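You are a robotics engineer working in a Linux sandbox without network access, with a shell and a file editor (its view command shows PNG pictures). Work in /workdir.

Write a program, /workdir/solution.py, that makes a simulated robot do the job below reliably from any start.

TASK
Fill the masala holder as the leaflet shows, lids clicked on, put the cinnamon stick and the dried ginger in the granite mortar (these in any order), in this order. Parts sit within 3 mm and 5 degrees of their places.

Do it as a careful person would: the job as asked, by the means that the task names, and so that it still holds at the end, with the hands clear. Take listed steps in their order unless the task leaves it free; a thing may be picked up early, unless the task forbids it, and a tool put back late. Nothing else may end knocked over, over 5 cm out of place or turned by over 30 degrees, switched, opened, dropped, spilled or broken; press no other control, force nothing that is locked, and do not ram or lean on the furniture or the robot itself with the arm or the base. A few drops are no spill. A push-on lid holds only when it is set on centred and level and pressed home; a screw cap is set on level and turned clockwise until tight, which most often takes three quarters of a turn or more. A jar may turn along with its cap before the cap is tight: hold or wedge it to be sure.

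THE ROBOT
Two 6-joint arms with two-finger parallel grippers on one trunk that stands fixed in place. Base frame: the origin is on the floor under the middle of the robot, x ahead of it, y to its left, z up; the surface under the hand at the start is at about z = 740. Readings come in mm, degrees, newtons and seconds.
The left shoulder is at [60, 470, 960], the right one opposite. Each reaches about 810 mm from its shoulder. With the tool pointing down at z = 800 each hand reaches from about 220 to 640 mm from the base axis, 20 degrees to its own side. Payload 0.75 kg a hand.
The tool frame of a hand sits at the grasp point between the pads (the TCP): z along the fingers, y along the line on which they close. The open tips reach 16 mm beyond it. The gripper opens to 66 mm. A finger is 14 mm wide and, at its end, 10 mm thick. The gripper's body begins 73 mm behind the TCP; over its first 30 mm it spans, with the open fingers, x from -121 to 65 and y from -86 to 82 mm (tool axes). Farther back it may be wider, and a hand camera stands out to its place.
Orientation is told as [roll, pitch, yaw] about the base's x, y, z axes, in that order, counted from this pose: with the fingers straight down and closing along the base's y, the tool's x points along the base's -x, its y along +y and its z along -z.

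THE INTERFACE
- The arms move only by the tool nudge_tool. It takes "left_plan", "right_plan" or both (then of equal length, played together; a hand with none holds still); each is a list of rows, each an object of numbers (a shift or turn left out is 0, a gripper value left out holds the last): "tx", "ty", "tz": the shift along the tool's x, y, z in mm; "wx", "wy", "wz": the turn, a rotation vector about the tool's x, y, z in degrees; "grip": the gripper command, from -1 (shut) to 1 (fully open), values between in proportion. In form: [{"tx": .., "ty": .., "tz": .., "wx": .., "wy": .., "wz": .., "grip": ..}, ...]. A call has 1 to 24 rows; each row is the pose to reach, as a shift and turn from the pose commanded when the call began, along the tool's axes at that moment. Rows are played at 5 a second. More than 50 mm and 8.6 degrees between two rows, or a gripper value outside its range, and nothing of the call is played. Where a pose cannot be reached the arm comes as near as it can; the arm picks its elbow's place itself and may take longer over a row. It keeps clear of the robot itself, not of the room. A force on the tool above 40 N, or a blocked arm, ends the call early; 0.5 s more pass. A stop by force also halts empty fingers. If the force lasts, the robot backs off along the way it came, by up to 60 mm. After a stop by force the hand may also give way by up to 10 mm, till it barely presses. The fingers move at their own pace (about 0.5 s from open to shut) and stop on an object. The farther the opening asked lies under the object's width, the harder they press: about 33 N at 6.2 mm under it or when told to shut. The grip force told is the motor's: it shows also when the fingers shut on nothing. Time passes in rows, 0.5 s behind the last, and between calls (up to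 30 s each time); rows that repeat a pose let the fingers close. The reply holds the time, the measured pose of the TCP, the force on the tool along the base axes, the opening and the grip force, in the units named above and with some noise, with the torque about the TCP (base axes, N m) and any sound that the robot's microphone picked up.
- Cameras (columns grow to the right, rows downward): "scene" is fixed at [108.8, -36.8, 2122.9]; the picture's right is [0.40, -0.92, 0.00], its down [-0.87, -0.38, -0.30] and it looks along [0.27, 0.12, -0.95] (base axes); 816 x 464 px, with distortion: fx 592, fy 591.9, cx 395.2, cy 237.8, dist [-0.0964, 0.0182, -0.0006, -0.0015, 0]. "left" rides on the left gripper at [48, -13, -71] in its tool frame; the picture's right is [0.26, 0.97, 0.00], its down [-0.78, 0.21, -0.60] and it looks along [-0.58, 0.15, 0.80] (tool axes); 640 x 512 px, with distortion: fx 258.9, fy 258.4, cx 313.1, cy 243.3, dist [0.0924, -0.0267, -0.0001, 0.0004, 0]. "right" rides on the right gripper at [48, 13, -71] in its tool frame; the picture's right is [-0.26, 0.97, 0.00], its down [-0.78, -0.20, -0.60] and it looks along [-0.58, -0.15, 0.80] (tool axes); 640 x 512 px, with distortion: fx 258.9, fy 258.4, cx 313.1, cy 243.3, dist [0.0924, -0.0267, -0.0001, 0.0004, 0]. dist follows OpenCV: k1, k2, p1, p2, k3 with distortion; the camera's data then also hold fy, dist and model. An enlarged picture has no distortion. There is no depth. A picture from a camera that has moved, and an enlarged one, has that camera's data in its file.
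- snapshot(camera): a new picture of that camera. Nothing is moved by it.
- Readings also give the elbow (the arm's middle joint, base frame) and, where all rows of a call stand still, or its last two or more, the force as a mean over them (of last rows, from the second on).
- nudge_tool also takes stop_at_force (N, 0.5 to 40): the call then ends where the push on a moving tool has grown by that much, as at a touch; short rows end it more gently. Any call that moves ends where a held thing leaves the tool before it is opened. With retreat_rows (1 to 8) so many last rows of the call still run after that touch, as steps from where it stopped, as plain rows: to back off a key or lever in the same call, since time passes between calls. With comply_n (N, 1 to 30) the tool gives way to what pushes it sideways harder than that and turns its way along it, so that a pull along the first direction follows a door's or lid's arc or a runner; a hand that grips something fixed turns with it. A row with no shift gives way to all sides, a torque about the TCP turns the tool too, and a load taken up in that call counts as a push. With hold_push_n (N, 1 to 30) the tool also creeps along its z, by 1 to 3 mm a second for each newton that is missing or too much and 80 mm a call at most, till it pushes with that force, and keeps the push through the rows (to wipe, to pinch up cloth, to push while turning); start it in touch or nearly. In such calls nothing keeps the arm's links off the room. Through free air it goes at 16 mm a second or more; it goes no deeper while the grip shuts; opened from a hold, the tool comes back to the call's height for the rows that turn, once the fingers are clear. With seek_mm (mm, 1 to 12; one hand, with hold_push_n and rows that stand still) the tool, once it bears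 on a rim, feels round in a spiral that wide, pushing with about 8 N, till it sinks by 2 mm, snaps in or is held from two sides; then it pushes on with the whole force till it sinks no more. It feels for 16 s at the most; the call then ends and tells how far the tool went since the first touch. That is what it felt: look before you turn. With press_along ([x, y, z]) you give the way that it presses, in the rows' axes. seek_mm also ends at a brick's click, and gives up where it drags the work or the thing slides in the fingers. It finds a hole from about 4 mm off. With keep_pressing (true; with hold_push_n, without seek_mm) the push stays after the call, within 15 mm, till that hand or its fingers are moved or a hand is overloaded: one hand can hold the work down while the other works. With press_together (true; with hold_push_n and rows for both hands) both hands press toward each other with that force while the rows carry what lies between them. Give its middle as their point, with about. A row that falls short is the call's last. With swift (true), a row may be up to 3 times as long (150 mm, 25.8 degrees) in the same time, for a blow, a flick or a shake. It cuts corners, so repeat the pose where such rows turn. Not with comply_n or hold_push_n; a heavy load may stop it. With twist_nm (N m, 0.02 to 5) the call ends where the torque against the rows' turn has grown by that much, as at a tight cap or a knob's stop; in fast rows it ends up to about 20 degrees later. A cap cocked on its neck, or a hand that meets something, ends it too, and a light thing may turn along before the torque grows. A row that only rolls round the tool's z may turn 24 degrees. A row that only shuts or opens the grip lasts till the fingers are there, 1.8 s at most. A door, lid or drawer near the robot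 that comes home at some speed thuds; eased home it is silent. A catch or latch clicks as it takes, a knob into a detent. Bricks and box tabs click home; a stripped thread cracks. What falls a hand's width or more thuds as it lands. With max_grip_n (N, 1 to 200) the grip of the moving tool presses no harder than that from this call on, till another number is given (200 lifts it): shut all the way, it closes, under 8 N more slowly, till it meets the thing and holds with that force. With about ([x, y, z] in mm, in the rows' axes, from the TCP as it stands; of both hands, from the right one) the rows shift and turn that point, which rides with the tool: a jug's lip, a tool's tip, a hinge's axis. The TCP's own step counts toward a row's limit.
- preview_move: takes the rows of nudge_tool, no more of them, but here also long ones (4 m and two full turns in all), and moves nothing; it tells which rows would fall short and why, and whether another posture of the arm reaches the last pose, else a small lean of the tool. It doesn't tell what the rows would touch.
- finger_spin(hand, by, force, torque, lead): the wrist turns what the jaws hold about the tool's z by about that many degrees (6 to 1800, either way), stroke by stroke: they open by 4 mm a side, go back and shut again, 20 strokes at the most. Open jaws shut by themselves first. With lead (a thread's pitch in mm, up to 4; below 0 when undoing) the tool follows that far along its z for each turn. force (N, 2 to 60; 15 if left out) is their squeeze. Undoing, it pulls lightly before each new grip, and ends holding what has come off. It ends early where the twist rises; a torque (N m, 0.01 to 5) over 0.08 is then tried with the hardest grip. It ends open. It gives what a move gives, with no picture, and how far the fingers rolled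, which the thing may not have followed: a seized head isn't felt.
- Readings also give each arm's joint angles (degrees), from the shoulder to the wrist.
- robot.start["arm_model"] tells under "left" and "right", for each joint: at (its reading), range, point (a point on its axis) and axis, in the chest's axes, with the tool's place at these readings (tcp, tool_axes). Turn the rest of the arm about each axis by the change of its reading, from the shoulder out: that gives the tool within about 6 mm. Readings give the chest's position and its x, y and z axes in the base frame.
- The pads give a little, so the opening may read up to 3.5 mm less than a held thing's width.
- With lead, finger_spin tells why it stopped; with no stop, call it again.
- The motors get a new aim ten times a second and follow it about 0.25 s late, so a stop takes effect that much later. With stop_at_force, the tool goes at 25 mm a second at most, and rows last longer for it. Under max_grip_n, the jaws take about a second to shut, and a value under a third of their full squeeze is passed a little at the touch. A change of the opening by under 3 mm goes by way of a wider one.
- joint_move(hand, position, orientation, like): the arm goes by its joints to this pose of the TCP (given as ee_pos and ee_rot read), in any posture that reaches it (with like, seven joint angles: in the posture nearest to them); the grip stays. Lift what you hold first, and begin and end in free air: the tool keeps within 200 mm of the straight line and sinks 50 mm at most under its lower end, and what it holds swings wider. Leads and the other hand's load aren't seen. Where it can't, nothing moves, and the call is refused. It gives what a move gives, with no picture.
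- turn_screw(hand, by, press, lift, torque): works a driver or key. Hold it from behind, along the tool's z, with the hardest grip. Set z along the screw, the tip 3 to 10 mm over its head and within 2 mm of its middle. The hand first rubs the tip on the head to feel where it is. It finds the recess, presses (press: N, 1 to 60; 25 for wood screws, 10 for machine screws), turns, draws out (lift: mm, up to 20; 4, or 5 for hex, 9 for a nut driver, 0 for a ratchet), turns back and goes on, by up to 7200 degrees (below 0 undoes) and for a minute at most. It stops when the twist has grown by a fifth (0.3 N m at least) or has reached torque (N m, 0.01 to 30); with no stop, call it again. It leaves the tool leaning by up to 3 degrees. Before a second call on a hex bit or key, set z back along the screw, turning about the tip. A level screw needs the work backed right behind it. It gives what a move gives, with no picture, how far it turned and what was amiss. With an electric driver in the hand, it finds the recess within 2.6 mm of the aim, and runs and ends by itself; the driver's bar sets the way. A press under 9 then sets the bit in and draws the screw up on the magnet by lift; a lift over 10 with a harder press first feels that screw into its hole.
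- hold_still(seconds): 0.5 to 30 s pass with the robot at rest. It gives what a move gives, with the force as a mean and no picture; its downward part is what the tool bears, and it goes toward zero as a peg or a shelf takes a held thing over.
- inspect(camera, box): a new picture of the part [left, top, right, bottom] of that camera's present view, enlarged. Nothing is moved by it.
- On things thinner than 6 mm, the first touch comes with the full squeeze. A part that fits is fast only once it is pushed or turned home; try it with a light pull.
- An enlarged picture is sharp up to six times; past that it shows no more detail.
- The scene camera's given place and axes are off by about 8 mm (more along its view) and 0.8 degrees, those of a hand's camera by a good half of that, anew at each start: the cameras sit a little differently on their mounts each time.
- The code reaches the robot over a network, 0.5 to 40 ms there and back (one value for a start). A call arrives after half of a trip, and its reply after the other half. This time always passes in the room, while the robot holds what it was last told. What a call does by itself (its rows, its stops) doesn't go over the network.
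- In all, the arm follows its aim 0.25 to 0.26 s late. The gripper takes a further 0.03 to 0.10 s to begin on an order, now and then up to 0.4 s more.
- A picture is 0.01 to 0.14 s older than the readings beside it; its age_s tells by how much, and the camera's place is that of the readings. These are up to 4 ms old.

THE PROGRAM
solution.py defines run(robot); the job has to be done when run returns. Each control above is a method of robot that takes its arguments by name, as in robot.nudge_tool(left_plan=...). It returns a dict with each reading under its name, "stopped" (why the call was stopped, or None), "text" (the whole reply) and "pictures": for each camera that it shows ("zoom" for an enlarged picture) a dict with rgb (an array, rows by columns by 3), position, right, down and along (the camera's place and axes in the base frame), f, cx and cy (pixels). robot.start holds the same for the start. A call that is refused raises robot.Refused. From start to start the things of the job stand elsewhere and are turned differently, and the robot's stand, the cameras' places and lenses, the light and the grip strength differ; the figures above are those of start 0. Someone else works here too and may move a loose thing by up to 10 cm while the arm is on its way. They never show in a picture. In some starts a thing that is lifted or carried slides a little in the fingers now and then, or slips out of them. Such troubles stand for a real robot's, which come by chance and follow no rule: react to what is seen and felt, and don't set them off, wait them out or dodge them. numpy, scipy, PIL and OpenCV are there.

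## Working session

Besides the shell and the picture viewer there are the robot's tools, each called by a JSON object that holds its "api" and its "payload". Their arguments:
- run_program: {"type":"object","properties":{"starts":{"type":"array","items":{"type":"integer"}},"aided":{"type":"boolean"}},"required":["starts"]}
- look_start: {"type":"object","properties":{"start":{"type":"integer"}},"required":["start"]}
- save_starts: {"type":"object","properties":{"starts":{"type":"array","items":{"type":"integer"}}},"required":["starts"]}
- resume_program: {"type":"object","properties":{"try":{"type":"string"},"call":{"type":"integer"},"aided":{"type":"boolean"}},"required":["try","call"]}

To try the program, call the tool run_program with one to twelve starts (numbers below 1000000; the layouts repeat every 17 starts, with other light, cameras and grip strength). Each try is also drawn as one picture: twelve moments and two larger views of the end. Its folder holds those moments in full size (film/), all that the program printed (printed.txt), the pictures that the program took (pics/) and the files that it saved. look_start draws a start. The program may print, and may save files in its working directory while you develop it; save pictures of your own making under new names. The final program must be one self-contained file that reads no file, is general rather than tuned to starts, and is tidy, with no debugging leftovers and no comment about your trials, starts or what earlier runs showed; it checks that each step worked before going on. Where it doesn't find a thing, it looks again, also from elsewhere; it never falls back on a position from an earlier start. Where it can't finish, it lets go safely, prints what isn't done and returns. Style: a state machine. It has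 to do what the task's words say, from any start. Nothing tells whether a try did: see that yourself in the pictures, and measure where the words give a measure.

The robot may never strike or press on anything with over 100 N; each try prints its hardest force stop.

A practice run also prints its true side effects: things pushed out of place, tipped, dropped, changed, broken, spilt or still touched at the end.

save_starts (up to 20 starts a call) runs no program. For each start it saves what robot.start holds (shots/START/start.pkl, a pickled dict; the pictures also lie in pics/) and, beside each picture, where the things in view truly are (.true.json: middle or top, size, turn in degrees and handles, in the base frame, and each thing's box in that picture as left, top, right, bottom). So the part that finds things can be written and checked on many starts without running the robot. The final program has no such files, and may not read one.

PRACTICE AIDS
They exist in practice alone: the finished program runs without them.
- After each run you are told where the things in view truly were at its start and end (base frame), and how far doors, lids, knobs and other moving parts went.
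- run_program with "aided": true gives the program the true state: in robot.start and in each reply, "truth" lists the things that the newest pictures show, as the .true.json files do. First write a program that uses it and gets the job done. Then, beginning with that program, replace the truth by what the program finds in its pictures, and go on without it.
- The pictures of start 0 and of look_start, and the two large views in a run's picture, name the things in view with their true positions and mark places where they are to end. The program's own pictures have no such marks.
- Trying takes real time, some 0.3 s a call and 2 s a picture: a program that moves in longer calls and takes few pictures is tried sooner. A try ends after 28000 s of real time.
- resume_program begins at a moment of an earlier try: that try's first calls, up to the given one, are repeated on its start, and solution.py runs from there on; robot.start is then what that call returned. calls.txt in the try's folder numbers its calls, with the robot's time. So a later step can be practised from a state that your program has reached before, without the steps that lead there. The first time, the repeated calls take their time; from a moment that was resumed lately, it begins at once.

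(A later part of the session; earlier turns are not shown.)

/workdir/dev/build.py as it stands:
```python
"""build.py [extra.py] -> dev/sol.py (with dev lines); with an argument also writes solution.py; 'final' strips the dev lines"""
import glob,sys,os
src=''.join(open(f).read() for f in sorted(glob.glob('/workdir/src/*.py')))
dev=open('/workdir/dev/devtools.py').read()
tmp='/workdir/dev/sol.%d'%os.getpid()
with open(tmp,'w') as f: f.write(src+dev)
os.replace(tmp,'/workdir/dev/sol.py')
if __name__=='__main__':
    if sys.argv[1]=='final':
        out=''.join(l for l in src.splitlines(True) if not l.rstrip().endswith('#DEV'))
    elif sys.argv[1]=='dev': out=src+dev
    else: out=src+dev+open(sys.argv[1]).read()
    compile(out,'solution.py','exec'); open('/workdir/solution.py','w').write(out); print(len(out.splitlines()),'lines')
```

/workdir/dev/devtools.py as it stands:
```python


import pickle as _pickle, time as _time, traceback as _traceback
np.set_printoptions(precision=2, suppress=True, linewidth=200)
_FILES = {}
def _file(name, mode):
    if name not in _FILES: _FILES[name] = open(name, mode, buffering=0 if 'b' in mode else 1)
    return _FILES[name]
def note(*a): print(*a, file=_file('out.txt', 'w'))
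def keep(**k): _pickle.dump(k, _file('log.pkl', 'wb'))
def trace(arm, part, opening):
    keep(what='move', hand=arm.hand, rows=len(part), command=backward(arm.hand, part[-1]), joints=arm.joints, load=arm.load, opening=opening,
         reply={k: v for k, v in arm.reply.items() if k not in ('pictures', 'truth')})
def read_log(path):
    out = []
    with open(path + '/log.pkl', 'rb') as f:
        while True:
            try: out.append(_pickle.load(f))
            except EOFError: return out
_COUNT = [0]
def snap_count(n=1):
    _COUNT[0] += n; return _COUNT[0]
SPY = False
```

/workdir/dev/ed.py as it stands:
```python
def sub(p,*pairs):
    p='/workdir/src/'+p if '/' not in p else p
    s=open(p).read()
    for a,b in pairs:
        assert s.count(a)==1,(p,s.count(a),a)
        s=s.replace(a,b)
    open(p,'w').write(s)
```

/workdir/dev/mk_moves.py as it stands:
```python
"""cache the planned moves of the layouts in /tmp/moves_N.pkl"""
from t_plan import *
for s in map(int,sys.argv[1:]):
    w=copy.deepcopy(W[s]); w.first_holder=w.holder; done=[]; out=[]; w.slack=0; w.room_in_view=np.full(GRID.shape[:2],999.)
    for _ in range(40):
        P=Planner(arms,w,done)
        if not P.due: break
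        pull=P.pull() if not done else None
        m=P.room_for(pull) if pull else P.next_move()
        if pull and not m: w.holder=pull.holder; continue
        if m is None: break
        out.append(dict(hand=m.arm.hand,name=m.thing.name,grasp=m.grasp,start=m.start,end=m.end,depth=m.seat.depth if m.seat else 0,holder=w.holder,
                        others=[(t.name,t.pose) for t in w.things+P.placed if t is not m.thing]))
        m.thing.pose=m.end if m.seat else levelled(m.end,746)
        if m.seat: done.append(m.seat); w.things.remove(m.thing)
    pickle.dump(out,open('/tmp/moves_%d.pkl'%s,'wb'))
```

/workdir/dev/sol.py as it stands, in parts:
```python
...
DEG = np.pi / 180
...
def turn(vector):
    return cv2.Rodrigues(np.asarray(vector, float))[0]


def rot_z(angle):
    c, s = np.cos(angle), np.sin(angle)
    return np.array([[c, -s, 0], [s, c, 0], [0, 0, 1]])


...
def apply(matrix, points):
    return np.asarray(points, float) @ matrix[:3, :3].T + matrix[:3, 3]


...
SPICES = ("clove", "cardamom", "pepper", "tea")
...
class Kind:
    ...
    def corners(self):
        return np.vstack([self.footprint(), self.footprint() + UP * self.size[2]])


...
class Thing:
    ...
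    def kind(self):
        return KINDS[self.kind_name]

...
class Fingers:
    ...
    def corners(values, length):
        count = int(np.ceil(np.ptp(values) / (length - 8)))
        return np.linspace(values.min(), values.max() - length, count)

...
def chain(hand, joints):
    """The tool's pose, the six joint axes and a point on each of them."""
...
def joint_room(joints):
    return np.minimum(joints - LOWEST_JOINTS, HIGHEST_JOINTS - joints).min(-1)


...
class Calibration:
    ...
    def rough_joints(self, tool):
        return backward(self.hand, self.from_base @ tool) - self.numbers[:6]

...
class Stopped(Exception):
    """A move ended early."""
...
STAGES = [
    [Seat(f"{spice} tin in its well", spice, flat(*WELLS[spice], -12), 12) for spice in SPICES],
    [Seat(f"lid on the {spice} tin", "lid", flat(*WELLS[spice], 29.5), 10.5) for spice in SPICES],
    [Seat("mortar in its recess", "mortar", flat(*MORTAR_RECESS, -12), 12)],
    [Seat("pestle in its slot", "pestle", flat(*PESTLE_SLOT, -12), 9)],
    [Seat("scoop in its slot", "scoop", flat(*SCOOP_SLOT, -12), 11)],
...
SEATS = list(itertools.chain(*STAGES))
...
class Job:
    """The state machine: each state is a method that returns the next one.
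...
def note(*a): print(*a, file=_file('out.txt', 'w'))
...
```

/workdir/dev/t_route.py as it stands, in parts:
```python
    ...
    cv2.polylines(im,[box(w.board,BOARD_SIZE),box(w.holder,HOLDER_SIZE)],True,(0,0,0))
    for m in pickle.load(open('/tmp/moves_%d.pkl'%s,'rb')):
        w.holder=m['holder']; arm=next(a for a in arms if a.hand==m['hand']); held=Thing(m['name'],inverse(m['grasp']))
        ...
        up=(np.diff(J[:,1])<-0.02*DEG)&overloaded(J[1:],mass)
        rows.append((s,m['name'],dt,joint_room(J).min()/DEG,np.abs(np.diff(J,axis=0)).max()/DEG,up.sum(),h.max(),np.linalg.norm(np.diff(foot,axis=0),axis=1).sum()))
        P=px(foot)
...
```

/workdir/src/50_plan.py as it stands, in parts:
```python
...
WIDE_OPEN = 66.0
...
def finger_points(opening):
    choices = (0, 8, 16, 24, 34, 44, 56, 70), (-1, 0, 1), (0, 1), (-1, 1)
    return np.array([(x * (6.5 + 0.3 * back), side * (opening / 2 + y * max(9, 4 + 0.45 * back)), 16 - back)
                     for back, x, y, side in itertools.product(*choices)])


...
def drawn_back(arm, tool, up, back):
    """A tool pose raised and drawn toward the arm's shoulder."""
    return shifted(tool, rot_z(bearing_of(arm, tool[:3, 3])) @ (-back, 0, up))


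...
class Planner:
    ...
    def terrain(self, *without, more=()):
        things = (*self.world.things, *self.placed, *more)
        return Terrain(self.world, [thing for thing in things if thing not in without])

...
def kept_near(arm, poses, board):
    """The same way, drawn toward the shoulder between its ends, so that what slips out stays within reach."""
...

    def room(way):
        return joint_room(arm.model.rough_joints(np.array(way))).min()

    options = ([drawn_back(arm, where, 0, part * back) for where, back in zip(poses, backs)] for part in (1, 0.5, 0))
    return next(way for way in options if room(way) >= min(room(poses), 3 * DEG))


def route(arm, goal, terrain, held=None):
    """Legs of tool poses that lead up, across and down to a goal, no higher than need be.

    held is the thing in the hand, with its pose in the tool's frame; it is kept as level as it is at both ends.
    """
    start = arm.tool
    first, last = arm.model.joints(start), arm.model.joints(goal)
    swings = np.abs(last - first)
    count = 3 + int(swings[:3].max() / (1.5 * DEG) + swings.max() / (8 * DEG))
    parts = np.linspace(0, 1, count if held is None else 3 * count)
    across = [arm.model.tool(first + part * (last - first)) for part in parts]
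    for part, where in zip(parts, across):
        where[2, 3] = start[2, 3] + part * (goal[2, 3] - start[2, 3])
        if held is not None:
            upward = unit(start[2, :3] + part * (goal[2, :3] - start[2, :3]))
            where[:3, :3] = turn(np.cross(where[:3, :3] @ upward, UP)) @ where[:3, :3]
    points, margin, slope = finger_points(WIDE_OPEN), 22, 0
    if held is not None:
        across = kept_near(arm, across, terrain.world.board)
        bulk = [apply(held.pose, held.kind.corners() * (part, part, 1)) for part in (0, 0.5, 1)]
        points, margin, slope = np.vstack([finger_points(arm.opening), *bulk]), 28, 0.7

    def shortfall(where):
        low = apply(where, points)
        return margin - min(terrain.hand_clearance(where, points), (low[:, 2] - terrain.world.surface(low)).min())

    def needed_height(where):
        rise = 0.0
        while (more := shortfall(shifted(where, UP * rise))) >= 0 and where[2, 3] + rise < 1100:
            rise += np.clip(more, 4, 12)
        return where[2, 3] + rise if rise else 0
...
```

View /tmp/m.png

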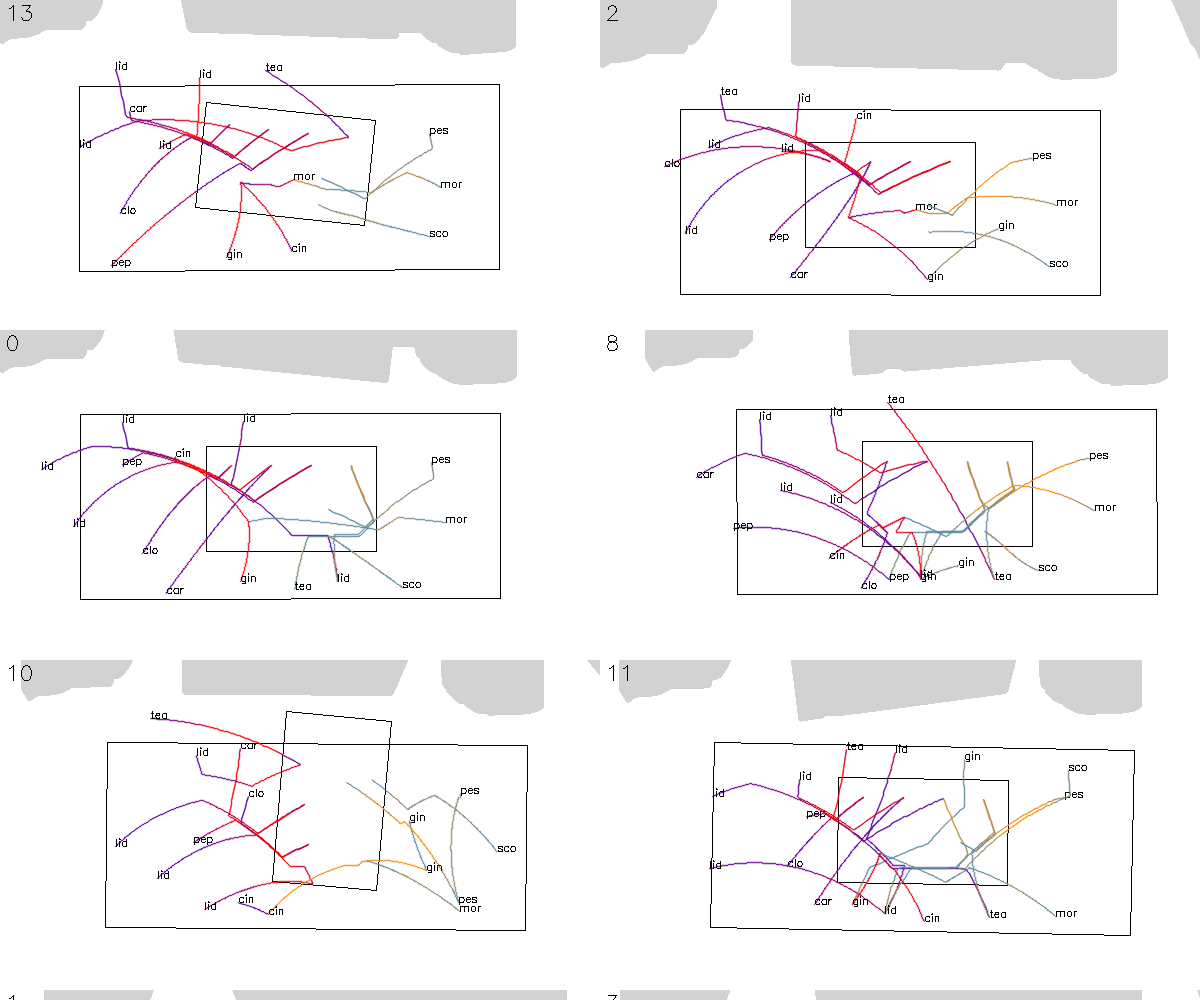

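```bash
cd /workdir && cat > /tmp/e.py <<'EOF'
from ed import sub
sub('50_plan.py',
('''    def room(way):
        return joint_room(arm.model.rough_joints(np.array(way))).min()

    options = ([drawn_back(arm, where, 0, part * back) for where, back in zip(poses, backs)] for part in (1, 0.5, 0))
    return next(way for way in options if room(way) >= min(room(poses), 3 * DEG))
''','''    plain = arm.model.rough_joints(np.array(poses))
    for part in (1, 0.5):
        way = np.array([drawn_back(arm, where, 0, part * back) for where, back in zip(poses, backs)])
        # Where the wrist would come near straight, the hand dips a little.
        dips = np.maximum(min(plain[:, 4].min(), 18 * DEG) - arm.model.rough_joints(way)[:, 4], 0)
        for where, bearing, dip in zip(way, bearings, dips):
            where[:3, :3] = turn(rot_z(bearing)[:, 1] * dip) @ where[:3, :3]
        if joint_room(arm.model.rough_joints(way)).min() > min(joint_room(plain).min(), 4 * DEG) - DEG:
            return way
    return poses
'''))
EOF
./py /tmp/e.py; sed -i "s|/tmp/moves_%d.pkl|/workdir/dev/moves/moves_%d.pkl|" dev/t_route.py dev/mk_moves.py; sed -i 's/if r\[3\]<1 or r\[4\]>8 or r\[5\] or r\[6\]>130: print(.%d %s cpu %.1f room %.1f jump %.1f overloaded-up %d top %.0f len %.0f.%r)/if r[3]<1 or r[4]>10 or r[5] or r[6]>130 or r[8]>3: print("%d %s cpu %.1f room %.1f jump %.1f overloaded-up %d top %.0f len %.0f lean %.0f"%r)/; s/np.linalg.norm(np.diff(foot,axis=0),axis=1).sum()))/np.linalg.norm(np.diff(foot,axis=0),axis=1).sum(),(max(lean_of(p@held.pose) for p in path)-max(lean_of(m["start"]),lean_of(m["end"])))\/DEG))/' dev/t_route.py; ./py dev/t_route.py 13 15 3 8 10 1 11 2 0 4 5 6 7 9 12 14 16
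```

```text
cpu max 4.0 mean 1.1; mean top height 73, mean length 385
13 tea cpu 0.5 room 5.4 jump 3.4 overloaded-up 0 top 53 len 344 lean 11
15 cinnamon cpu 1.5 room 3.1 jump 4.8 overloaded-up 0 top 86 len 566 lean 12
15 lid cpu 0.8 room 9.6 jump 6.9 overloaded-up 0 top 95 len 496 lean 8
3 tea cpu 0.7 room 5.2 jump 4.0 overloaded-up 0 top 52 len 516 lean 6
3 lid cpu 0.6 room 8.0 jump 6.2 overloaded-up 0 top 99 len 556 lean 18
8 lid cpu 0.3 room 9.0 jump 6.8 overloaded-up 0 top 72 len 432 lean 11
10 tea cpu 0.7 room 9.7 jump 6.5 overloaded-up 0 top 89 len 548 lean 12
10 lid cpu 0.6 room 6.0 jump 3.4 overloaded-up 0 top 92 len 395 lean 3
1 lid cpu 1.6 room 8.2 jump 5.8 overloaded-up 0 top 57 len 736 lean 14
11 ginger cpu 0.6 room 4.6 jump 7.3 overloaded-up 0 top 52 len 573 lean 7
5 lid cpu 0.9 room 5.1 jump 7.1 overloaded-up 0 top 93 len 653 lean 6
5 mortar cpu 2.0 room 7.1 jump 3.0 overloaded-up 0 top 52 len 392 lean 7
6 pepper cpu 0.7 room 7.4 jump 6.0 overloaded-up 0 top 52 len 455 lean 8
6 tea cpu 1.2 room 4.7 jump 3.7 overloaded-up 0 top 53 len 645 lean 9
6 lid cpu 0.6 room 4.5 jump 4.2 overloaded-up 0 top 98 len 419 lean 11
6 mortar cpu 1.9 room 7.1 jump 6.2 overloaded-up 0 top 56 len 542 lean 6
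7 lid cpu 1.8 room 2.6 jump 2.4 overloaded-up 0 top 97 len 544 lean 8
9 tea cpu 0.5 room 10.8 jump 7.0 overloaded-up 0 top 72 len 517 lean 10
12 lid cpu 0.6 room 6.7 jump 3.5 overloaded-up 0 top 92 len 384 lean 9
14 clove cpu 0.4 room 7.7 jump 7.4 overloaded-up 0 top 84 len 521 lean 6
```

View /tmp/m.png

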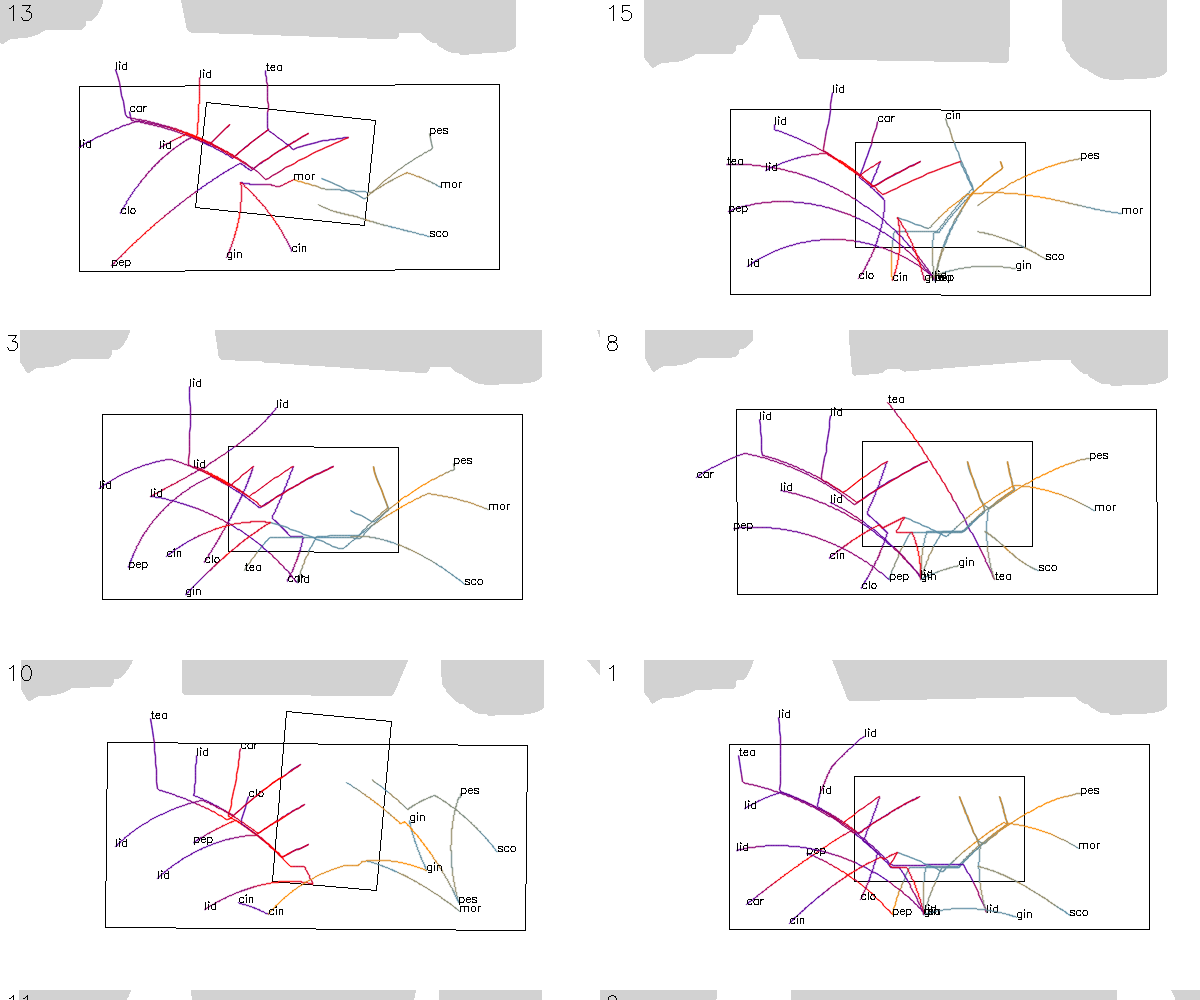

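```bash
cd /workdir && cat > /tmp/e.py <<'EOF'
from ed import sub
sub('50_plan.py',
('''    parts = np.linspace(0, 1, count if held is None else 3 * count)
''','''    may_tumble = held is not None and held.name != "mortar"
    parts = np.linspace(0, 1, 3 * count if may_tumble else count)
'''),
('''    points, margin, slope = finger_points(WIDE_OPEN), 22, 0
    if held is not None:
        across = kept_near(arm, across, terrain.world.board)
        bulk = [apply(held.pose, held.kind.corners() * (part, part, 1)) for part in (0, 0.5, 1)]
        points, margin, slope = np.vstack([finger_points(arm.opening), *bulk]), 28, 0.7
''','''    points, margin, slope = finger_points(WIDE_OPEN), 22, 0
    if held is not None:
        bulk = [apply(held.pose, held.kind.corners() * (part, part, 1)) for part in (0, 0.5, 1)]
        points, margin = np.vstack([finger_points(arm.opening), *bulk]), 28
    if may_tumble:
        across, slope = kept_near(arm, across, terrain.world.board), 0.7
'''))
EOF
./py /tmp/e.py; cat dev/x_drop.py
```

```text
class Dropper:
    def __init__(self, robot): self.robot, self.row = robot, None
    def __getattr__(self, name): return getattr(self.robot, name)
    def nudge_tool(self, **k):
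        if self.row is None: return self.robot.nudge_tool(**k)
        key = [x for x in k if x.endswith('_plan')][0]; hand = key[:-5]; rows = k[key]
        row, self.row = min(self.row, len(rows) - 1), None
        rows = rows[:row + 3]; rows[row]['grip'] = min((self.width + 7) / 33 - 1, 1)
        r = self.robot.nudge_tool(**{key: rows})
        r = self.robot.joint_move(hand=hand, position=list(np.add(r[hand + '_ee_pos'], (0, 0, 3))), orientation=list(r[hand + '_ee_rot']), like=list(r[hand + '_joint angles']))
        r['stopped'] = 'INJECTED drop in row %d' % row
        return r


def run(robot):
    rng = np.random.default_rng(int(abs(robot.start['left_ee_pos'][0]) * 10))
    robot = Dropper(robot)
    job = Job(robot)
    plain, dropped = job.carry, collections.Counter()
    def carry():
        name = job.held.name
        if job.tries == 0 and job.move.end is not job.move.start and dropped[name] < 1 + (name == 'lid') and rng.random() < 0.4:
            dropped[name] += 1
            robot.row, robot.width = int(rng.integers(5, 11) if rng.random() < 0.5 else rng.integers(8, 22)), job.move.arm.opening
            note('    DROP', name, robot.row)
        return plain()
    job.carry = carry
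    job.run()
```

```bash
cd /workdir && cat > dev/x_drop2.py <<'EOF'


DROP_NAMES, LAST_STAGE, DROPS_EACH = SPICES, 0, 1


def run(robot):
    """Practice only: let things fall at a random point of the carry."""
    rng = np.random.default_rng(int(abs(robot.start['left_ee_pos'][0]) * 10))
    job = Job(robot)
    plain, dropped, choose = job.carry, collections.Counter(), job.choose
    def carry():
        name, arm = job.held.name, job.move.arm
        if not (name in DROP_NAMES and job.tries == 0 and not job.held.fallen and job.move.end is not job.move.start and dropped[name] < DROPS_EACH):
            return plain()
        dropped[name] += 1
        play = arm.play
        def dropping(commands, **options):
            del arm.play
            row = int(rng.integers(7, max(len(commands) - 3, 9)))
            keep_from = max(row - 18, 0)
            if keep_from: play(commands[:keep_from])
            nudge = robot.nudge_tool
            class R:
                def __getattr__(s, n): return getattr(robot, n)
                def nudge_tool(s, **k):
                    rows = k[arm.hand + '_plan']; rows[max(len(rows) - 4, 0)]['grip'] = min((arm.opening + 7) / 33 - 1, 1)
                    return nudge(**k)
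            arm.robot = R()
            try: play(commands[keep_from:row + 3])
            finally: arm.robot = robot
            note('    DROP', name, row, 'of', len(commands), (arm.tool @ job.held.pose)[:3, 3])
            job.setbacks -= 1
            raise Stopped('INJECTED drop')
        arm.play = dropping
        return plain()
    def choose_until():
        if all(seat in job.done for seat in itertools.chain(*STAGES[:LAST_STAGE + 1])):
            job.done = list(SEATS)
            return job.finish
        return choose()
    job.carry, job.choose = carry, choose_until
    job.run()
EOF
python dev/build.py dev/x_drop2.py
```

```text
2513 lines
```

{"api": "run_program", "payload": {"starts": [1003,1004,1005,1007,1011,1013,1016,1018]}}

```text
start 1003: the program ran to its end; ended at 701 s after 493 calls; force stops 0; side effects: none; picture: runs/030_start1003/film.png
truly, at the start (base frame, mm): teak masala holder middle [499.0, 66.0, 756.0], turned -90.0 degrees; clove tin middle [389.0, 362.0, 772.0], turned -88.0 degrees; cardamom tin middle [310.0, 316.0, 772.0], turned 137.0 degrees; pepper tin middle [567.0, 404.0, 772.0], turned -119.0 degrees; tea leaf tin middle [318.0, 58.0, 772.0], turned -107.0 degrees; granite mortar middle [452.0, -243.0, 773.0], turned 107.0 degrees; granite pestle middle [571.0, -214.0, 760.0], turned -90.0 degrees; wooden scoop middle [321.0, -157.0, 755.0], turned -95.0 degrees; steel tin lid middle [654.0, 162.0, 753.0], turned 120.0 degrees; steel tin lid middle [444.0, 501.0, 751.0], turned -99.0 degrees; steel tin lid middle [652.0, 403.0, 753.0], turned 110.0 degrees; steel tin lid middle [558.0, 564.0, 747.0], turned -8.0 degrees; cinnamon stick middle [584.0, 295.0, 754.0], turned 70.0 degrees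; dried ginger middle [335.0, 166.0, 754.0], turned -42.0 degrees; cream work board middle [484.0, 66.0, 745.0], turned -90.0 degrees
truly, at the end (base frame, mm): teak masala holder middle [498.0, 66.0, 756.0], turned -90.0 degrees; clove tin middle [565.0, 187.0, 780.0], turned -114.0 degrees; cardamom tin middle [564.0, 107.0, 780.0], turned 156.0 degrees; pepper tin middle [564.0, 27.0, 780.0], turned -177.0 degrees; tea leaf tin middle [565.0, -55.0, 780.0], turned -61.0 degrees; granite mortar middle [452.0, -243.0, 773.0], turned 107.0 degrees; granite pestle middle [571.0, -214.0, 760.0], turned -90.0 degrees; wooden scoop middle [321.0, -157.0, 755.0], turned -95.0 degrees; steel tin lid middle [507.0, 306.0, 753.0], turned 177.0 degrees; steel tin lid middle [444.0, 501.0, 751.0], turned -99.0 degrees; steel tin lid middle [652.0, 403.0, 753.0], turned 110.0 degrees; steel tin lid middle [558.0, 564.0, 747.0], turned -8.0 degrees; cinnamon stick middle [584.0, 295.0, 754.0], turned 70.0 degrees; dried ginger middle [335.0, 166.0, 754.0], turned -42.0 degrees
Setback: INJECTED drop
Setback: INJECTED drop
Setback: INJECTED drop
Setback: INJECTED drop
Setback: the clove tin is not between the fingers
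Setback: the clove tin is not where it was
Setback: the clove tin is not between the fingers

start 1004: the program ran to its end; ended at 845 s after 705 calls; force stops 0; side effects: none; picture: runs/030_start1004/film.png
truly, at the start (base frame, mm): teak masala holder middle [497.0, -32.0, 756.0], turned -90.0 degrees; clove tin middle [356.0, 126.0, 772.0], turned 179.0 degrees; cardamom tin middle [346.0, 354.0, 772.0], turned -101.0 degrees; pepper tin middle [449.0, 235.0, 772.0], turned -141.0 degrees; tea leaf tin middle [645.0, 370.0, 772.0], turned -52.0 degrees; granite mortar middle [458.0, -310.0, 773.0], turned -16.0 degrees; granite pestle middle [570.0, -312.0, 760.0], turned -90.0 degrees; wooden scoop middle [325.0, -292.0, 755.0], turned 118.0 degrees; steel tin lid middle [539.0, 358.0, 753.0], turned 80.0 degrees; steel tin lid middle [721.0, 291.0, 747.0], turned -3.0 degrees; steel tin lid middle [685.0, 120.0, 751.0], turned -29.0 degrees; steel tin lid middle [455.0, 375.0, 753.0], turned -97.0 degrees; cinnamon stick middle [309.0, 268.0, 754.0], turned -96.0 degrees; dried ginger middle [322.0, -185.0, 754.0], turned -2.0 degrees; cream work board middle [482.0, -32.0, 745.0], turned -90.0 degrees
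truly, at the end (base frame, mm): teak masala holder middle [497.0, -32.0, 756.0], turned -90.0 degrees; clove tin middle [564.0, 88.0, 780.0], turned 165.0 degrees; cardamom tin middle [564.0, 9.0, 780.0], turned -35.0 degrees; pepper tin middle [564.0, -71.0, 780.0], turned 133.0 degrees; tea leaf tin middle [372.0, 211.0, 772.0], turned 147.0 degrees; granite mortar middle [458.0, -310.0, 773.0], turned -16.0 degrees; granite pestle middle [570.0, -312.0, 760.0], turned -90.0 degrees; wooden scoop middle [325.0, -292.0, 755.0], turned 118.0 degrees; steel tin lid middle [539.0, 358.0, 753.0], turned 80.0 degrees; steel tin lid middle [721.0, 291.0, 747.0], turned -3.0 degrees; steel tin lid middle [591.0, 186.0, 753.0], turned -80.0 degrees; steel tin lid middle [455.0, 375.0, 753.0], turned -97.0 degrees; cinnamon stick middle [309.0, 268.0, 754.0], turned -96.0 degrees; dried ginger middle [322.0, -185.0, 754.0], turned -2.0 degrees
Setback: INJECTED drop
Setback: INJECTED drop
Setback: INJECTED drop
Setback: INJECTED drop
Setback: the tea tin is not where it was
Setback: no way is seen to get the tea tin in its well
Setback: no way is seen to get the tea tin in its well
Setback: no way is seen to get the tea tin in its well
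Setback: no way is seen to get the tea tin in its well
Setback: no way is seen to get the tea tin in its well
Setback: no way is seen to get the tea tin in its well
Setback: no way is seen to get the tea tin in its well
Not done: tea tin in its well
Not done: lid on the clove tin
Not done: lid on the cardamom tin
Not done: lid on the pepper tin
Not done: lid on the tea tin
Not done: mortar in its recess
Not done: pestle in its slot
Not done: scoop in its slot
Not done: cinnamon in the mortar
Not done: ginger in the mortar

start 1005: the program ran to its end; ended at 481 s after 325 calls; force stops 0; side effects: none; picture: runs/030_start1005/film.png
truly, at the start (base frame, mm): teak masala holder middle [447.0, 68.0, 756.0], turned -90.0 degrees; clove tin middle [503.0, 519.0, 766.0], turned 74.0 degrees; cardamom tin middle [282.0, 269.0, 772.0], turned -125.0 degrees; pepper tin middle [358.0, 310.0, 772.0], turned 145.0 degrees; tea leaf tin middle [646.0, 408.0, 766.0], turned -73.0 degrees; granite mortar middle [426.0, -265.0, 773.0], turned -141.0 degrees; granite pestle middle [520.0, -212.0, 760.0], turned -90.0 degrees; wooden scoop middle [303.0, -249.0, 755.0], turned 33.0 degrees; steel tin lid middle [541.0, 432.0, 753.0], turned 4.0 degrees; steel tin lid middle [534.0, 286.0, 753.0], turned 97.0 degrees; steel tin lid middle [635.0, 253.0, 751.0], turned 153.0 degrees; steel tin lid middle [369.0, 479.0, 753.0], turned 40.0 degrees; cinnamon stick middle [599.0, 136.0, 754.0], turned -13.0 degrees; dried ginger middle [379.0, -147.0, 754.0], turned 128.0 degrees; cream work board middle [432.0, 68.0, 745.0], turned -90.0 degrees
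truly, at the end (base frame, mm): teak masala holder middle [447.0, 68.0, 756.0], turned -90.0 degrees; clove tin middle [513.0, 188.0, 780.0], turned 34.0 degrees; cardamom tin middle [512.0, 107.0, 780.0], turned -139.0 degrees; pepper tin middle [513.0, 30.0, 780.0], turned 153.0 degrees; tea leaf tin middle [513.0, -52.0, 780.0], turned -100.0 degrees; granite mortar middle [426.0, -265.0, 773.0], turned -141.0 degrees; granite pestle middle [520.0, -212.0, 760.0], turned -90.0 degrees; wooden scoop middle [303.0, -249.0, 755.0], turned 33.0 degrees; steel tin lid middle [541.0, 432.0, 753.0], turned 4.0 degrees; steel tin lid middle [534.0, 286.0, 753.0], turned 97.0 degrees; steel tin lid middle [635.0, 253.0, 751.0], turned 153.0 degrees; steel tin lid middle [369.0, 479.0, 753.0], turned 40.0 degrees; cinnamon stick middle [599.0, 136.0, 754.0], turned -13.0 degrees; dried ginger middle [379.0, -147.0, 754.0], turned 128.0 degrees
Setback: stopped in row 13 (left hand): the held thing left the tool; the commanded pose is now the measured one
Setback: INJECTED drop
Setback: INJECTED drop
Setback: the clove tin is not where it was
Setback: INJECTED drop

start 1007: the program ran to its end; ended at 479 s after 290 calls; force stops 0; side effects: none; picture: runs/030_start1007/film.png
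truly, at the start (base frame, mm): teak masala holder middle [461.0, 61.0, 756.0], turned -87.0 degrees; clove tin middle [349.0, 466.0, 772.0], turned 38.0 degrees; cardamom tin middle [347.0, 332.0, 772.0], turned 25.0 degrees; pepper tin middle [308.0, 203.0, 772.0], turned 162.0 degrees; tea leaf tin middle [553.0, 353.0, 772.0], turned 49.0 degrees; granite mortar middle [388.0, -180.0, 773.0], turned -88.0 degrees; granite pestle middle [546.0, -215.0, 760.0], turned -87.0 degrees; wooden scoop middle [325.0, -278.0, 755.0], turned -149.0 degrees; steel tin lid middle [546.0, 522.0, 747.0], turned -4.0 degrees; steel tin lid middle [633.0, 184.0, 752.0], turned -58.0 degrees; steel tin lid middle [428.0, 469.0, 753.0], turned -84.0 degrees; steel tin lid middle [627.0, 273.0, 752.0], turned -30.0 degrees; cinnamon stick middle [466.0, -141.0, 754.0], turned 138.0 degrees; dried ginger middle [283.0, -38.0, 754.0], turned 45.0 degrees; cream work board middle [446.0, 61.0, 745.0], turned -87.0 degrees
truly, at the end (base frame, mm): teak masala holder middle [461.0, 61.0, 756.0], turned -87.0 degrees; clove tin middle [522.0, 183.0, 780.0], turned -41.0 degrees; cardamom tin middle [524.0, 104.0, 780.0], turned 40.0 degrees; pepper tin middle [529.0, 23.0, 780.0], turned 121.0 degrees; tea leaf tin middle [531.0, -56.0, 780.0], turned -10.0 degrees; granite mortar middle [388.0, -180.0, 773.0], turned -88.0 degrees; granite pestle middle [546.0, -215.0, 760.0], turned -87.0 degrees; wooden scoop middle [325.0, -278.0, 755.0], turned -149.0 degrees; steel tin lid middle [546.0, 522.0, 747.0], turned -4.0 degrees; steel tin lid middle [633.0, 184.0, 752.0], turned -58.0 degrees; steel tin lid middle [428.0, 469.0, 753.0], turned -84.0 degrees; steel tin lid middle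 [627.0, 273.0, 752.0], turned -30.0 degrees; cinnamon stick middle [466.0, -141.0, 754.0], turned 138.0 degrees; dried ginger middle [283.0, -38.0, 754.0], turned 45.0 degrees
Setback: INJECTED drop
Setback: INJECTED drop
Setback: INJECTED drop
Setback: INJECTED drop

start 1011: the program ran to its end; ended at 787 s after 646 calls; force stops 0; side effects: none; picture: runs/030_start1011/film.png
truly, at the start (base frame, mm): teak masala holder middle [507.0, -44.0, 756.0], turned -90.0 degrees; clove tin middle [318.0, 127.0, 772.0], turned 178.0 degrees; cardamom tin middle [538.0, 458.0, 766.0], turned -74.0 degrees; pepper tin middle [436.0, 388.0, 770.0], turned 169.0 degrees; tea leaf tin middle [694.0, 76.0, 769.0], turned -119.0 degrees; granite mortar middle [475.0, -339.0, 773.0], turned -160.0 degrees; granite pestle middle [581.0, -324.0, 760.0], turned -90.0 degrees; wooden scoop middle [355.0, -227.0, 755.0], turned 113.0 degrees; steel tin lid middle [513.0, 289.0, 753.0], turned -9.0 degrees; steel tin lid middle [489.0, 189.0, 753.0], turned 137.0 degrees; steel tin lid middle [655.0, 331.0, 753.0], turned 54.0 degrees; steel tin lid middle [662.0, 190.0, 753.0], turned -102.0 degrees; cinnamon stick middle [377.0, 191.0, 754.0], turned -138.0 degrees; dried ginger middle [364.0, -66.0, 754.0], turned 20.0 degrees; cream work board middle [492.0, -44.0, 745.0], turned -90.0 degrees
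truly, at the end (base frame, mm): teak masala holder middle [506.0, -43.0, 756.0], turned -89.0 degrees; clove tin middle [571.0, 77.0, 780.0], turned -135.0 degrees; cardamom tin middle [571.0, -3.0, 780.0], turned -113.0 degrees; pepper tin middle [175.0, 54.0, 72.0], turned -51.0 degrees; tea leaf tin middle [575.0, -162.0, 780.0], turned -127.0 degrees; granite mortar middle [475.0, -339.0, 773.0], turned -160.0 degrees; granite pestle middle [581.0, -324.0, 760.0], turned -90.0 degrees; wooden scoop middle [355.0, -227.0, 755.0], turned 113.0 degrees; steel tin lid middle [513.0, 289.0, 753.0], turned -9.0 degrees; steel tin lid middle [489.0, 189.0, 753.0], turned 137.0 degrees; steel tin lid middle [655.0, 331.0, 753.0], turned 54.0 degrees; steel tin lid middle [662.0, 190.0, 753.0], turned -102.0 degrees; cinnamon stick middle [377.0, 191.0, 754.0], turned -138.0 degrees; dried ginger middle [364.0, -66.0, 754.0], turned 20.0 degrees
Setback: INJECTED drop
Setback: INJECTED drop
Setback: INJECTED drop
Setback: INJECTED drop
Setback: no way is seen to get the pepper tin in its well
Setback: no way is seen to get the pepper tin in its well
Setback: no way is seen to get the pepper tin in its well
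Setback: no way is seen to get the pepper tin in its well
Setback: no way is seen to get the pepper tin in its well
Setback: no way is seen to get the pepper tin in its well
Setback: no way is seen to get the pepper tin in its well
Setback: no way is seen to get the pepper tin in its well
Not done: pepper tin in its well
Not done: lid on the clove tin
Not done: lid on the cardamom tin
Not done: lid on the pepper tin
Not done: lid on the tea tin
Not done: mortar in its recess
Not done: pestle in its slot
Not done: scoop in its slot
Not done: cinnamon in the mortar
Not done: ginger in the mortar

start 1013: the program ran to its end; ended at 1406 s after 1068 calls; force stops 0; side effects: none; picture: runs/030_start1013/film.png
truly, at the start (base frame, mm): teak masala holder middle [553.0, -13.0, 756.0], turned -5.0 degrees; clove tin middle [562.0, 154.0, 772.0], turned 42.0 degrees; cardamom tin middle [658.0, 170.0, 772.0], turned -115.0 degrees; pepper tin middle [468.0, 263.0, 772.0], turned -168.0 degrees; tea leaf tin middle [716.0, 350.0, 766.0], turned 150.0 degrees; granite mortar middle [335.0, -270.0, 773.0], turned 170.0 degrees; granite pestle middle [570.0, -262.0, 760.0], turned -90.0 degrees; wooden scoop middle [454.0, -343.0, 755.0], turned 96.0 degrees; steel tin lid middle [335.0, 240.0, 753.0], turned 82.0 degrees; steel tin lid middle [397.0, 335.0, 753.0], turned -11.0 degrees; steel tin lid middle [643.0, 259.0, 753.0], turned -6.0 degrees; steel tin lid middle [460.0, 419.0, 753.0], turned 50.0 degrees; cinnamon stick middle [348.0, 172.0, 754.0], turned -79.0 degrees; dried ginger middle [516.0, -167.0, 754.0], turned 157.0 degrees; cream work board middle [482.0, 18.0, 745.0], turned -90.0 degrees
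truly, at the end (base frame, mm): teak masala holder middle [513.0, -26.0, 756.0], turned 3.0 degrees; clove tin middle [388.0, 35.0, 780.0], turned 3.0 degrees; cardamom tin middle [469.0, 37.0, 780.0], turned 35.0 degrees; pepper tin middle [549.0, 43.0, 780.0], turned 173.0 degrees; tea leaf tin middle [624.0, 205.0, 772.0], turned 99.0 degrees; granite mortar middle [335.0, -270.0, 773.0], turned 170.0 degrees; granite pestle middle [570.0, -262.0, 760.0], turned -90.0 degrees; wooden scoop middle [454.0, -343.0, 755.0], turned 96.0 degrees; steel tin lid middle [332.0, 239.0, 753.0], turned 82.0 degrees; steel tin lid middle [397.0, 335.0, 753.0], turned -11.0 degrees; steel tin lid middle [643.0, 259.0, 753.0], turned -6.0 degrees; steel tin lid middle [460.0, 419.0, 753.0], turned 50.0 degrees; cinnamon stick middle [348.0, 172.0, 754.0], turned -79.0 degrees; dried ginger middle [416.0, -205.0, 754.0], turned -150.0 degrees
Setback: INJECTED drop
Setback: the tea tin is not where it was
Setback: the clove tin is not between the fingers
Setback: the clove tin is not between the fingers
Setback: the fingers do not get down beside the clove tin
Setback: the fingers do not get down beside the clove tin
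Setback: the tea tin is not where it was
Setback: INJECTED drop
Setback: INJECTED drop
Setback: INJECTED drop
Setback: no way is seen to get the cardamom tin in its well
Setback: no way is seen to get the cardamom tin in its well
Setback: no way is seen to get the cardamom tin in its well
Setback: no way is seen to get the cardamom tin in its well
Setback: no way is seen to get the cardamom tin in its well
Setback: no way is seen to get the tea tin in its well
Setback: no way is seen to get the tea tin in its well
Setback: no way is seen to get the tea tin in its well
Setback: no way is seen to get the tea tin in its well
Setback: no way is seen to get the tea tin in its well
Setback: no way is seen to get the tea tin in its well
Setback: no way is seen to get the tea tin in its well
Setback: no way is seen to get the tea tin in its well
Not done: tea tin in its well
Not done: lid on the clove tin
Not done: lid on the cardamom tin
Not done: lid on the pepper tin
Not done: lid on the tea tin
Not done: mortar in its recess
Not done: pestle in its slot
Not done: scoop in its slot
Not done: cinnamon in the mortar
Not done: ginger in the mortar

start 1016: the program ran to its end; ended at 900 s after 741 calls; force stops 0; side effects: none; picture: runs/030_start1016/film.png
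truly, at the start (base frame, mm): teak masala holder middle [509.0, 77.0, 756.0], turned -96.0 degrees; clove tin middle [410.0, 407.0, 772.0], turned -20.0 degrees; cardamom tin middle [614.0, 387.0, 772.0], turned -79.0 degrees; pepper tin middle [307.0, 424.0, 772.0], turned -133.0 degrees; tea leaf tin middle [696.0, 117.0, 766.0], turned 90.0 degrees; granite mortar middle [461.0, -234.0, 773.0], turned 116.0 degrees; granite pestle middle [570.0, -212.0, 760.0], turned -90.0 degrees; wooden scoop middle [363.0, -210.0, 755.0], turned 90.0 degrees; steel tin lid middle [544.0, 490.0, 753.0], turned 46.0 degrees; steel tin lid middle [684.0, 249.0, 751.0], turned 48.0 degrees; steel tin lid middle [541.0, 329.0, 753.0], turned 168.0 degrees; steel tin lid middle [699.0, 415.0, 747.0], turned -125.0 degrees; cinnamon stick middle [335.0, 64.0, 754.0], turned 40.0 degrees; dried ginger middle [324.0, 195.0, 754.0], turned 64.0 degrees; cream work board middle [482.0, 68.0, 745.0], turned -90.0 degrees
truly, at the end (base frame, mm): teak masala holder middle [509.0, 77.0, 756.0], turned -96.0 degrees; clove tin middle [587.0, 190.0, 780.0], turned -56.0 degrees; cardamom tin middle [578.0, 109.0, 780.0], turned -135.0 degrees; pepper tin middle [571.0, 31.0, 780.0], turned -106.0 degrees; tea leaf tin middle [562.0, -50.0, 780.0], turned 30.0 degrees; granite mortar middle [461.0, -234.0, 773.0], turned 116.0 degrees; granite pestle middle [570.0, -212.0, 760.0], turned -90.0 degrees; wooden scoop middle [363.0, -210.0, 755.0], turned 90.0 degrees; steel tin lid middle [544.0, 490.0, 753.0], turned 46.0 degrees; steel tin lid middle [684.0, 249.0, 751.0], turned 48.0 degrees; steel tin lid middle [541.0, 329.0, 753.0], turned 168.0 degrees; steel tin lid middle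 [699.0, 415.0, 747.0], turned -125.0 degrees; cinnamon stick middle [335.0, 64.0, 754.0], turned 40.0 degrees; dried ginger middle [324.0, 195.0, 754.0], turned 64.0 degrees
Setback: INJECTED drop
Setback: INJECTED drop
Setback: INJECTED drop
Setback: INJECTED drop
Setback: no way is seen to get the clove tin in its well
Setback: no way is seen to get the clove tin in its well
Setback: no way is seen to get the clove tin in its well
Setback: no way is seen to get the clove tin in its well
Setback: no way is seen to get the clove tin in its well
Setback: no way is seen to get the clove tin in its well
Setback: no way is seen to get the clove tin in its well

start 1018: the program ran to its end; ended at 871 s after 623 calls; force stops 0; side effects: mt pepper on the floor; picture: runs/030_start1018/film.png
truly, at the start (base frame, mm): teak masala holder middle [447.0, -32.0, 756.0], turned -90.0 degrees; clove tin middle [280.0, 130.0, 772.0], turned -56.0 degrees; cardamom tin middle [594.0, 93.0, 772.0], turned -94.0 degrees; pepper tin middle [414.0, 396.0, 771.0], turned 88.0 degrees; tea leaf tin middle [507.0, 401.0, 770.0], turned 101.0 degrees; granite mortar middle [410.0, -395.0, 773.0], turned 38.0 degrees; granite pestle middle [520.0, -312.0, 760.0], turned -90.0 degrees; wooden scoop middle [318.0, -243.0, 755.0], turned 175.0 degrees; steel tin lid middle [653.0, 184.0, 747.0], turned -114.0 degrees; steel tin lid middle [496.0, 318.0, 753.0], turned -87.0 degrees; steel tin lid middle [304.0, 353.0, 753.0], turned -100.0 degrees; steel tin lid middle [588.0, 301.0, 753.0], turned -87.0 degrees; cinnamon stick middle [601.0, -43.0, 754.0], turned 11.0 degrees; dried ginger middle [299.0, -182.0, 754.0], turned -126.0 degrees; cream work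 board middle [432.0, -32.0, 745.0], turned -90.0 degrees
truly, at the end (base frame, mm): teak masala holder middle [447.0, -32.0, 756.0], turned -90.0 degrees; clove tin middle [512.0, 88.0, 780.0], turned -46.0 degrees; cardamom tin middle [512.0, 8.0, 780.0], turned -155.0 degrees; tea leaf tin middle [514.0, -151.0, 780.0], turned 107.0 degrees; granite mortar middle [410.0, -395.0, 773.0], turned 38.0 degrees; granite pestle middle [520.0, -312.0, 760.0], turned -90.0 degrees; wooden scoop middle [318.0, -243.0, 755.0], turned 175.0 degrees; steel tin lid middle [653.0, 184.0, 747.0], turned -114.0 degrees; steel tin lid middle [496.0, 318.0, 753.0], turned -87.0 degrees; steel tin lid middle [304.0, 353.0, 753.0], turned -100.0 degrees; steel tin lid middle [588.0, 301.0, 753.0], turned -87.0 degrees; cinnamon stick middle [277.0, 60.0, 754.0], turned 90.0 degrees; dried ginger middle [299.0, -182.0, 754.0], turned -126.0 degrees
Setback: INJECTED drop
Setback: INJECTED drop
Setback: the clove tin is not where it was
Setback: INJECTED drop
Setback: INJECTED drop
Setback: no way is seen to get the pepper tin in its well
Setback: no way is seen to get the pepper tin in its well
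Setback: no way is seen to get the pepper tin in its well
Setback: no way is seen to get the pepper tin in its well
Setback: no way is seen to get the pepper tin in its well
Setback: no way is seen to get the pepper tin in its well
Setback: no way is seen to get the pepper tin in its well
Setback: no way is seen to get the pepper tin in its well
Not done: pepper tin in its well
Not done: lid on the clove tin
Not done: lid on the cardamom tin
Not done: lid on the pepper tin
Not done: lid on the tea tin
Not done: mortar in its recess
Not done: pestle in its slot
Not done: scoop in its slot
Not done: cinnamon in the mortar
Not done: ginger in the mortar
```

```bash
cd /workdir; cat > dev/st_drops.py <<'EOF'
import glob,re,sys
for f in sorted(glob.glob('/workdir/runs/%s_*/out.txt'%sys.argv[1])):
    L=open(f).read().split('\n'); print(f.split('/')[-2][4:],next(' '.join(l.split()[1:5]) for l in L if re.match(r'\s+\d+ holder \[',l)))
    for i,l in enumerate(L):
        if re.match(r'\s+\d+ holder \[',l): last=l
        if ' DROP' in l:
            name=l.split()[1][:3]; nxt=next((x for x in L[i:] if re.match(r'\s+\d+ holder \[',x)),'')
            a=set(re.findall(name+r'!?\([^)]*\)',last)); b=set(re.findall(name+r'!?\([^)]*\)',nxt))
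            print('   ',L[i+2].split()[0],name,*l.split()[2:5],re.sub(r'\.\d*','',l[l.index('['):]),'->',' '.join(b-a) or '?')
EOF
./py dev/st_drops.py 030
```

```text
start1003 holder [495.4 69.84] -89.6
    197.2 pep 10 of 45 [581 325 795] -> pep(576,372,746/0)
    271.9 tea 11 of 40 [421  27 800] -> tea(355,44,746/0)
    347.9 car 12 of 36 [412 240 798] -> car(356,282,746/0)
    422.2 clo 25 of 30 [558 189 808] -> clo!(567,215,768/5)
start1004 holder [489.34 -34.64] -90.5
    214.5 car 17 of 57 [473 262 827] -> car(436,308,746/0)
    294.1 pep 8 of 22 [397 146 831] -> pep(428,196,746/0)
    399.0 clo 13 of 34 [458 108 802] -> clo(414,98,766/0)
    479.7 tea 37 of 46 [339   7 791] -> tea!(324,25,746/0)
start1005 holder [433.99 67.73] -90.2
    261.7 tea 45 of 52 [499 -49 830] -> tea(495,-35,766/1)
    333.7 car 23 of 35 [472 119 798] -> car(440,139,766/0)
    426.4 clo 16 of 32 [557 309 795] -> clo(574,378,746/0)
start1007 holder [458.68 70.17] -87.9
    175.2 pep 30 of 39 [514   39 796] -> pep(499,52,766/1)
    246.1 tea 10 of 33 [502 244 799] -> tea(533,302,746/0)
    361.7 car 14 of 33 [471 226  799 ] -> car(429,275,746/0)
    431.7 clo 17 of 31 [507 302 779] -> clo(469,368,746/0)
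start1011 holder [514.36 -45.43] -89.2
    173.8 tea 29 of 52 [544 -34 800 ] -> tea(589,-3,764/30)
    278.8 car 20 of 57 [539 217 796] -> car(570,289,746/0)
    359.7 clo 17 of 40 [460 106 797 ] -> clo(445,79,766/0)
    432.1 pep 20 of 27 [352   79 781] -> ?
start1013 holder [550.89 -20.06] -5.0
    267.6 tea 28 of 43 [599  79 825 ] -> tea(568,123,746/0)
    555.5 pep 29 of 36 [547  38 798] -> pep(533,64,766/0)
    645.1 car 22 of 60 [506 185 834] -> ?
    709.1 clo 21 of 27 [387  28 798] -> clo(419,49,766/1)
start1016 holder [508.23 80.56] -96.6
    157.8 tea 14 of 26 [546  27 799] -> tea(550,110,766/1)
    233.9 pep 33 of 61 [511 171 799] -> pep(527,210,766/1)
    346.9 car 10 of 36 [580 312 796] -> car(592,373,746/0)
    425.5 clo 30 of 34 [587 190 803] -> ?
start1018 holder [445.14 -24.89] -89.9
    227.5 car 11 of 35 [531 116 801] -> car(613,110,746/15)
    324.3 pep 17 of 34 [392 129 800] -> ?
    397.7 clo 8 of 29 [367 148 796 ] -> clo(348,186,746/0)
    483.5 tea 21 of 38 [410 108  801] -> tea(459,184,746/0)
```

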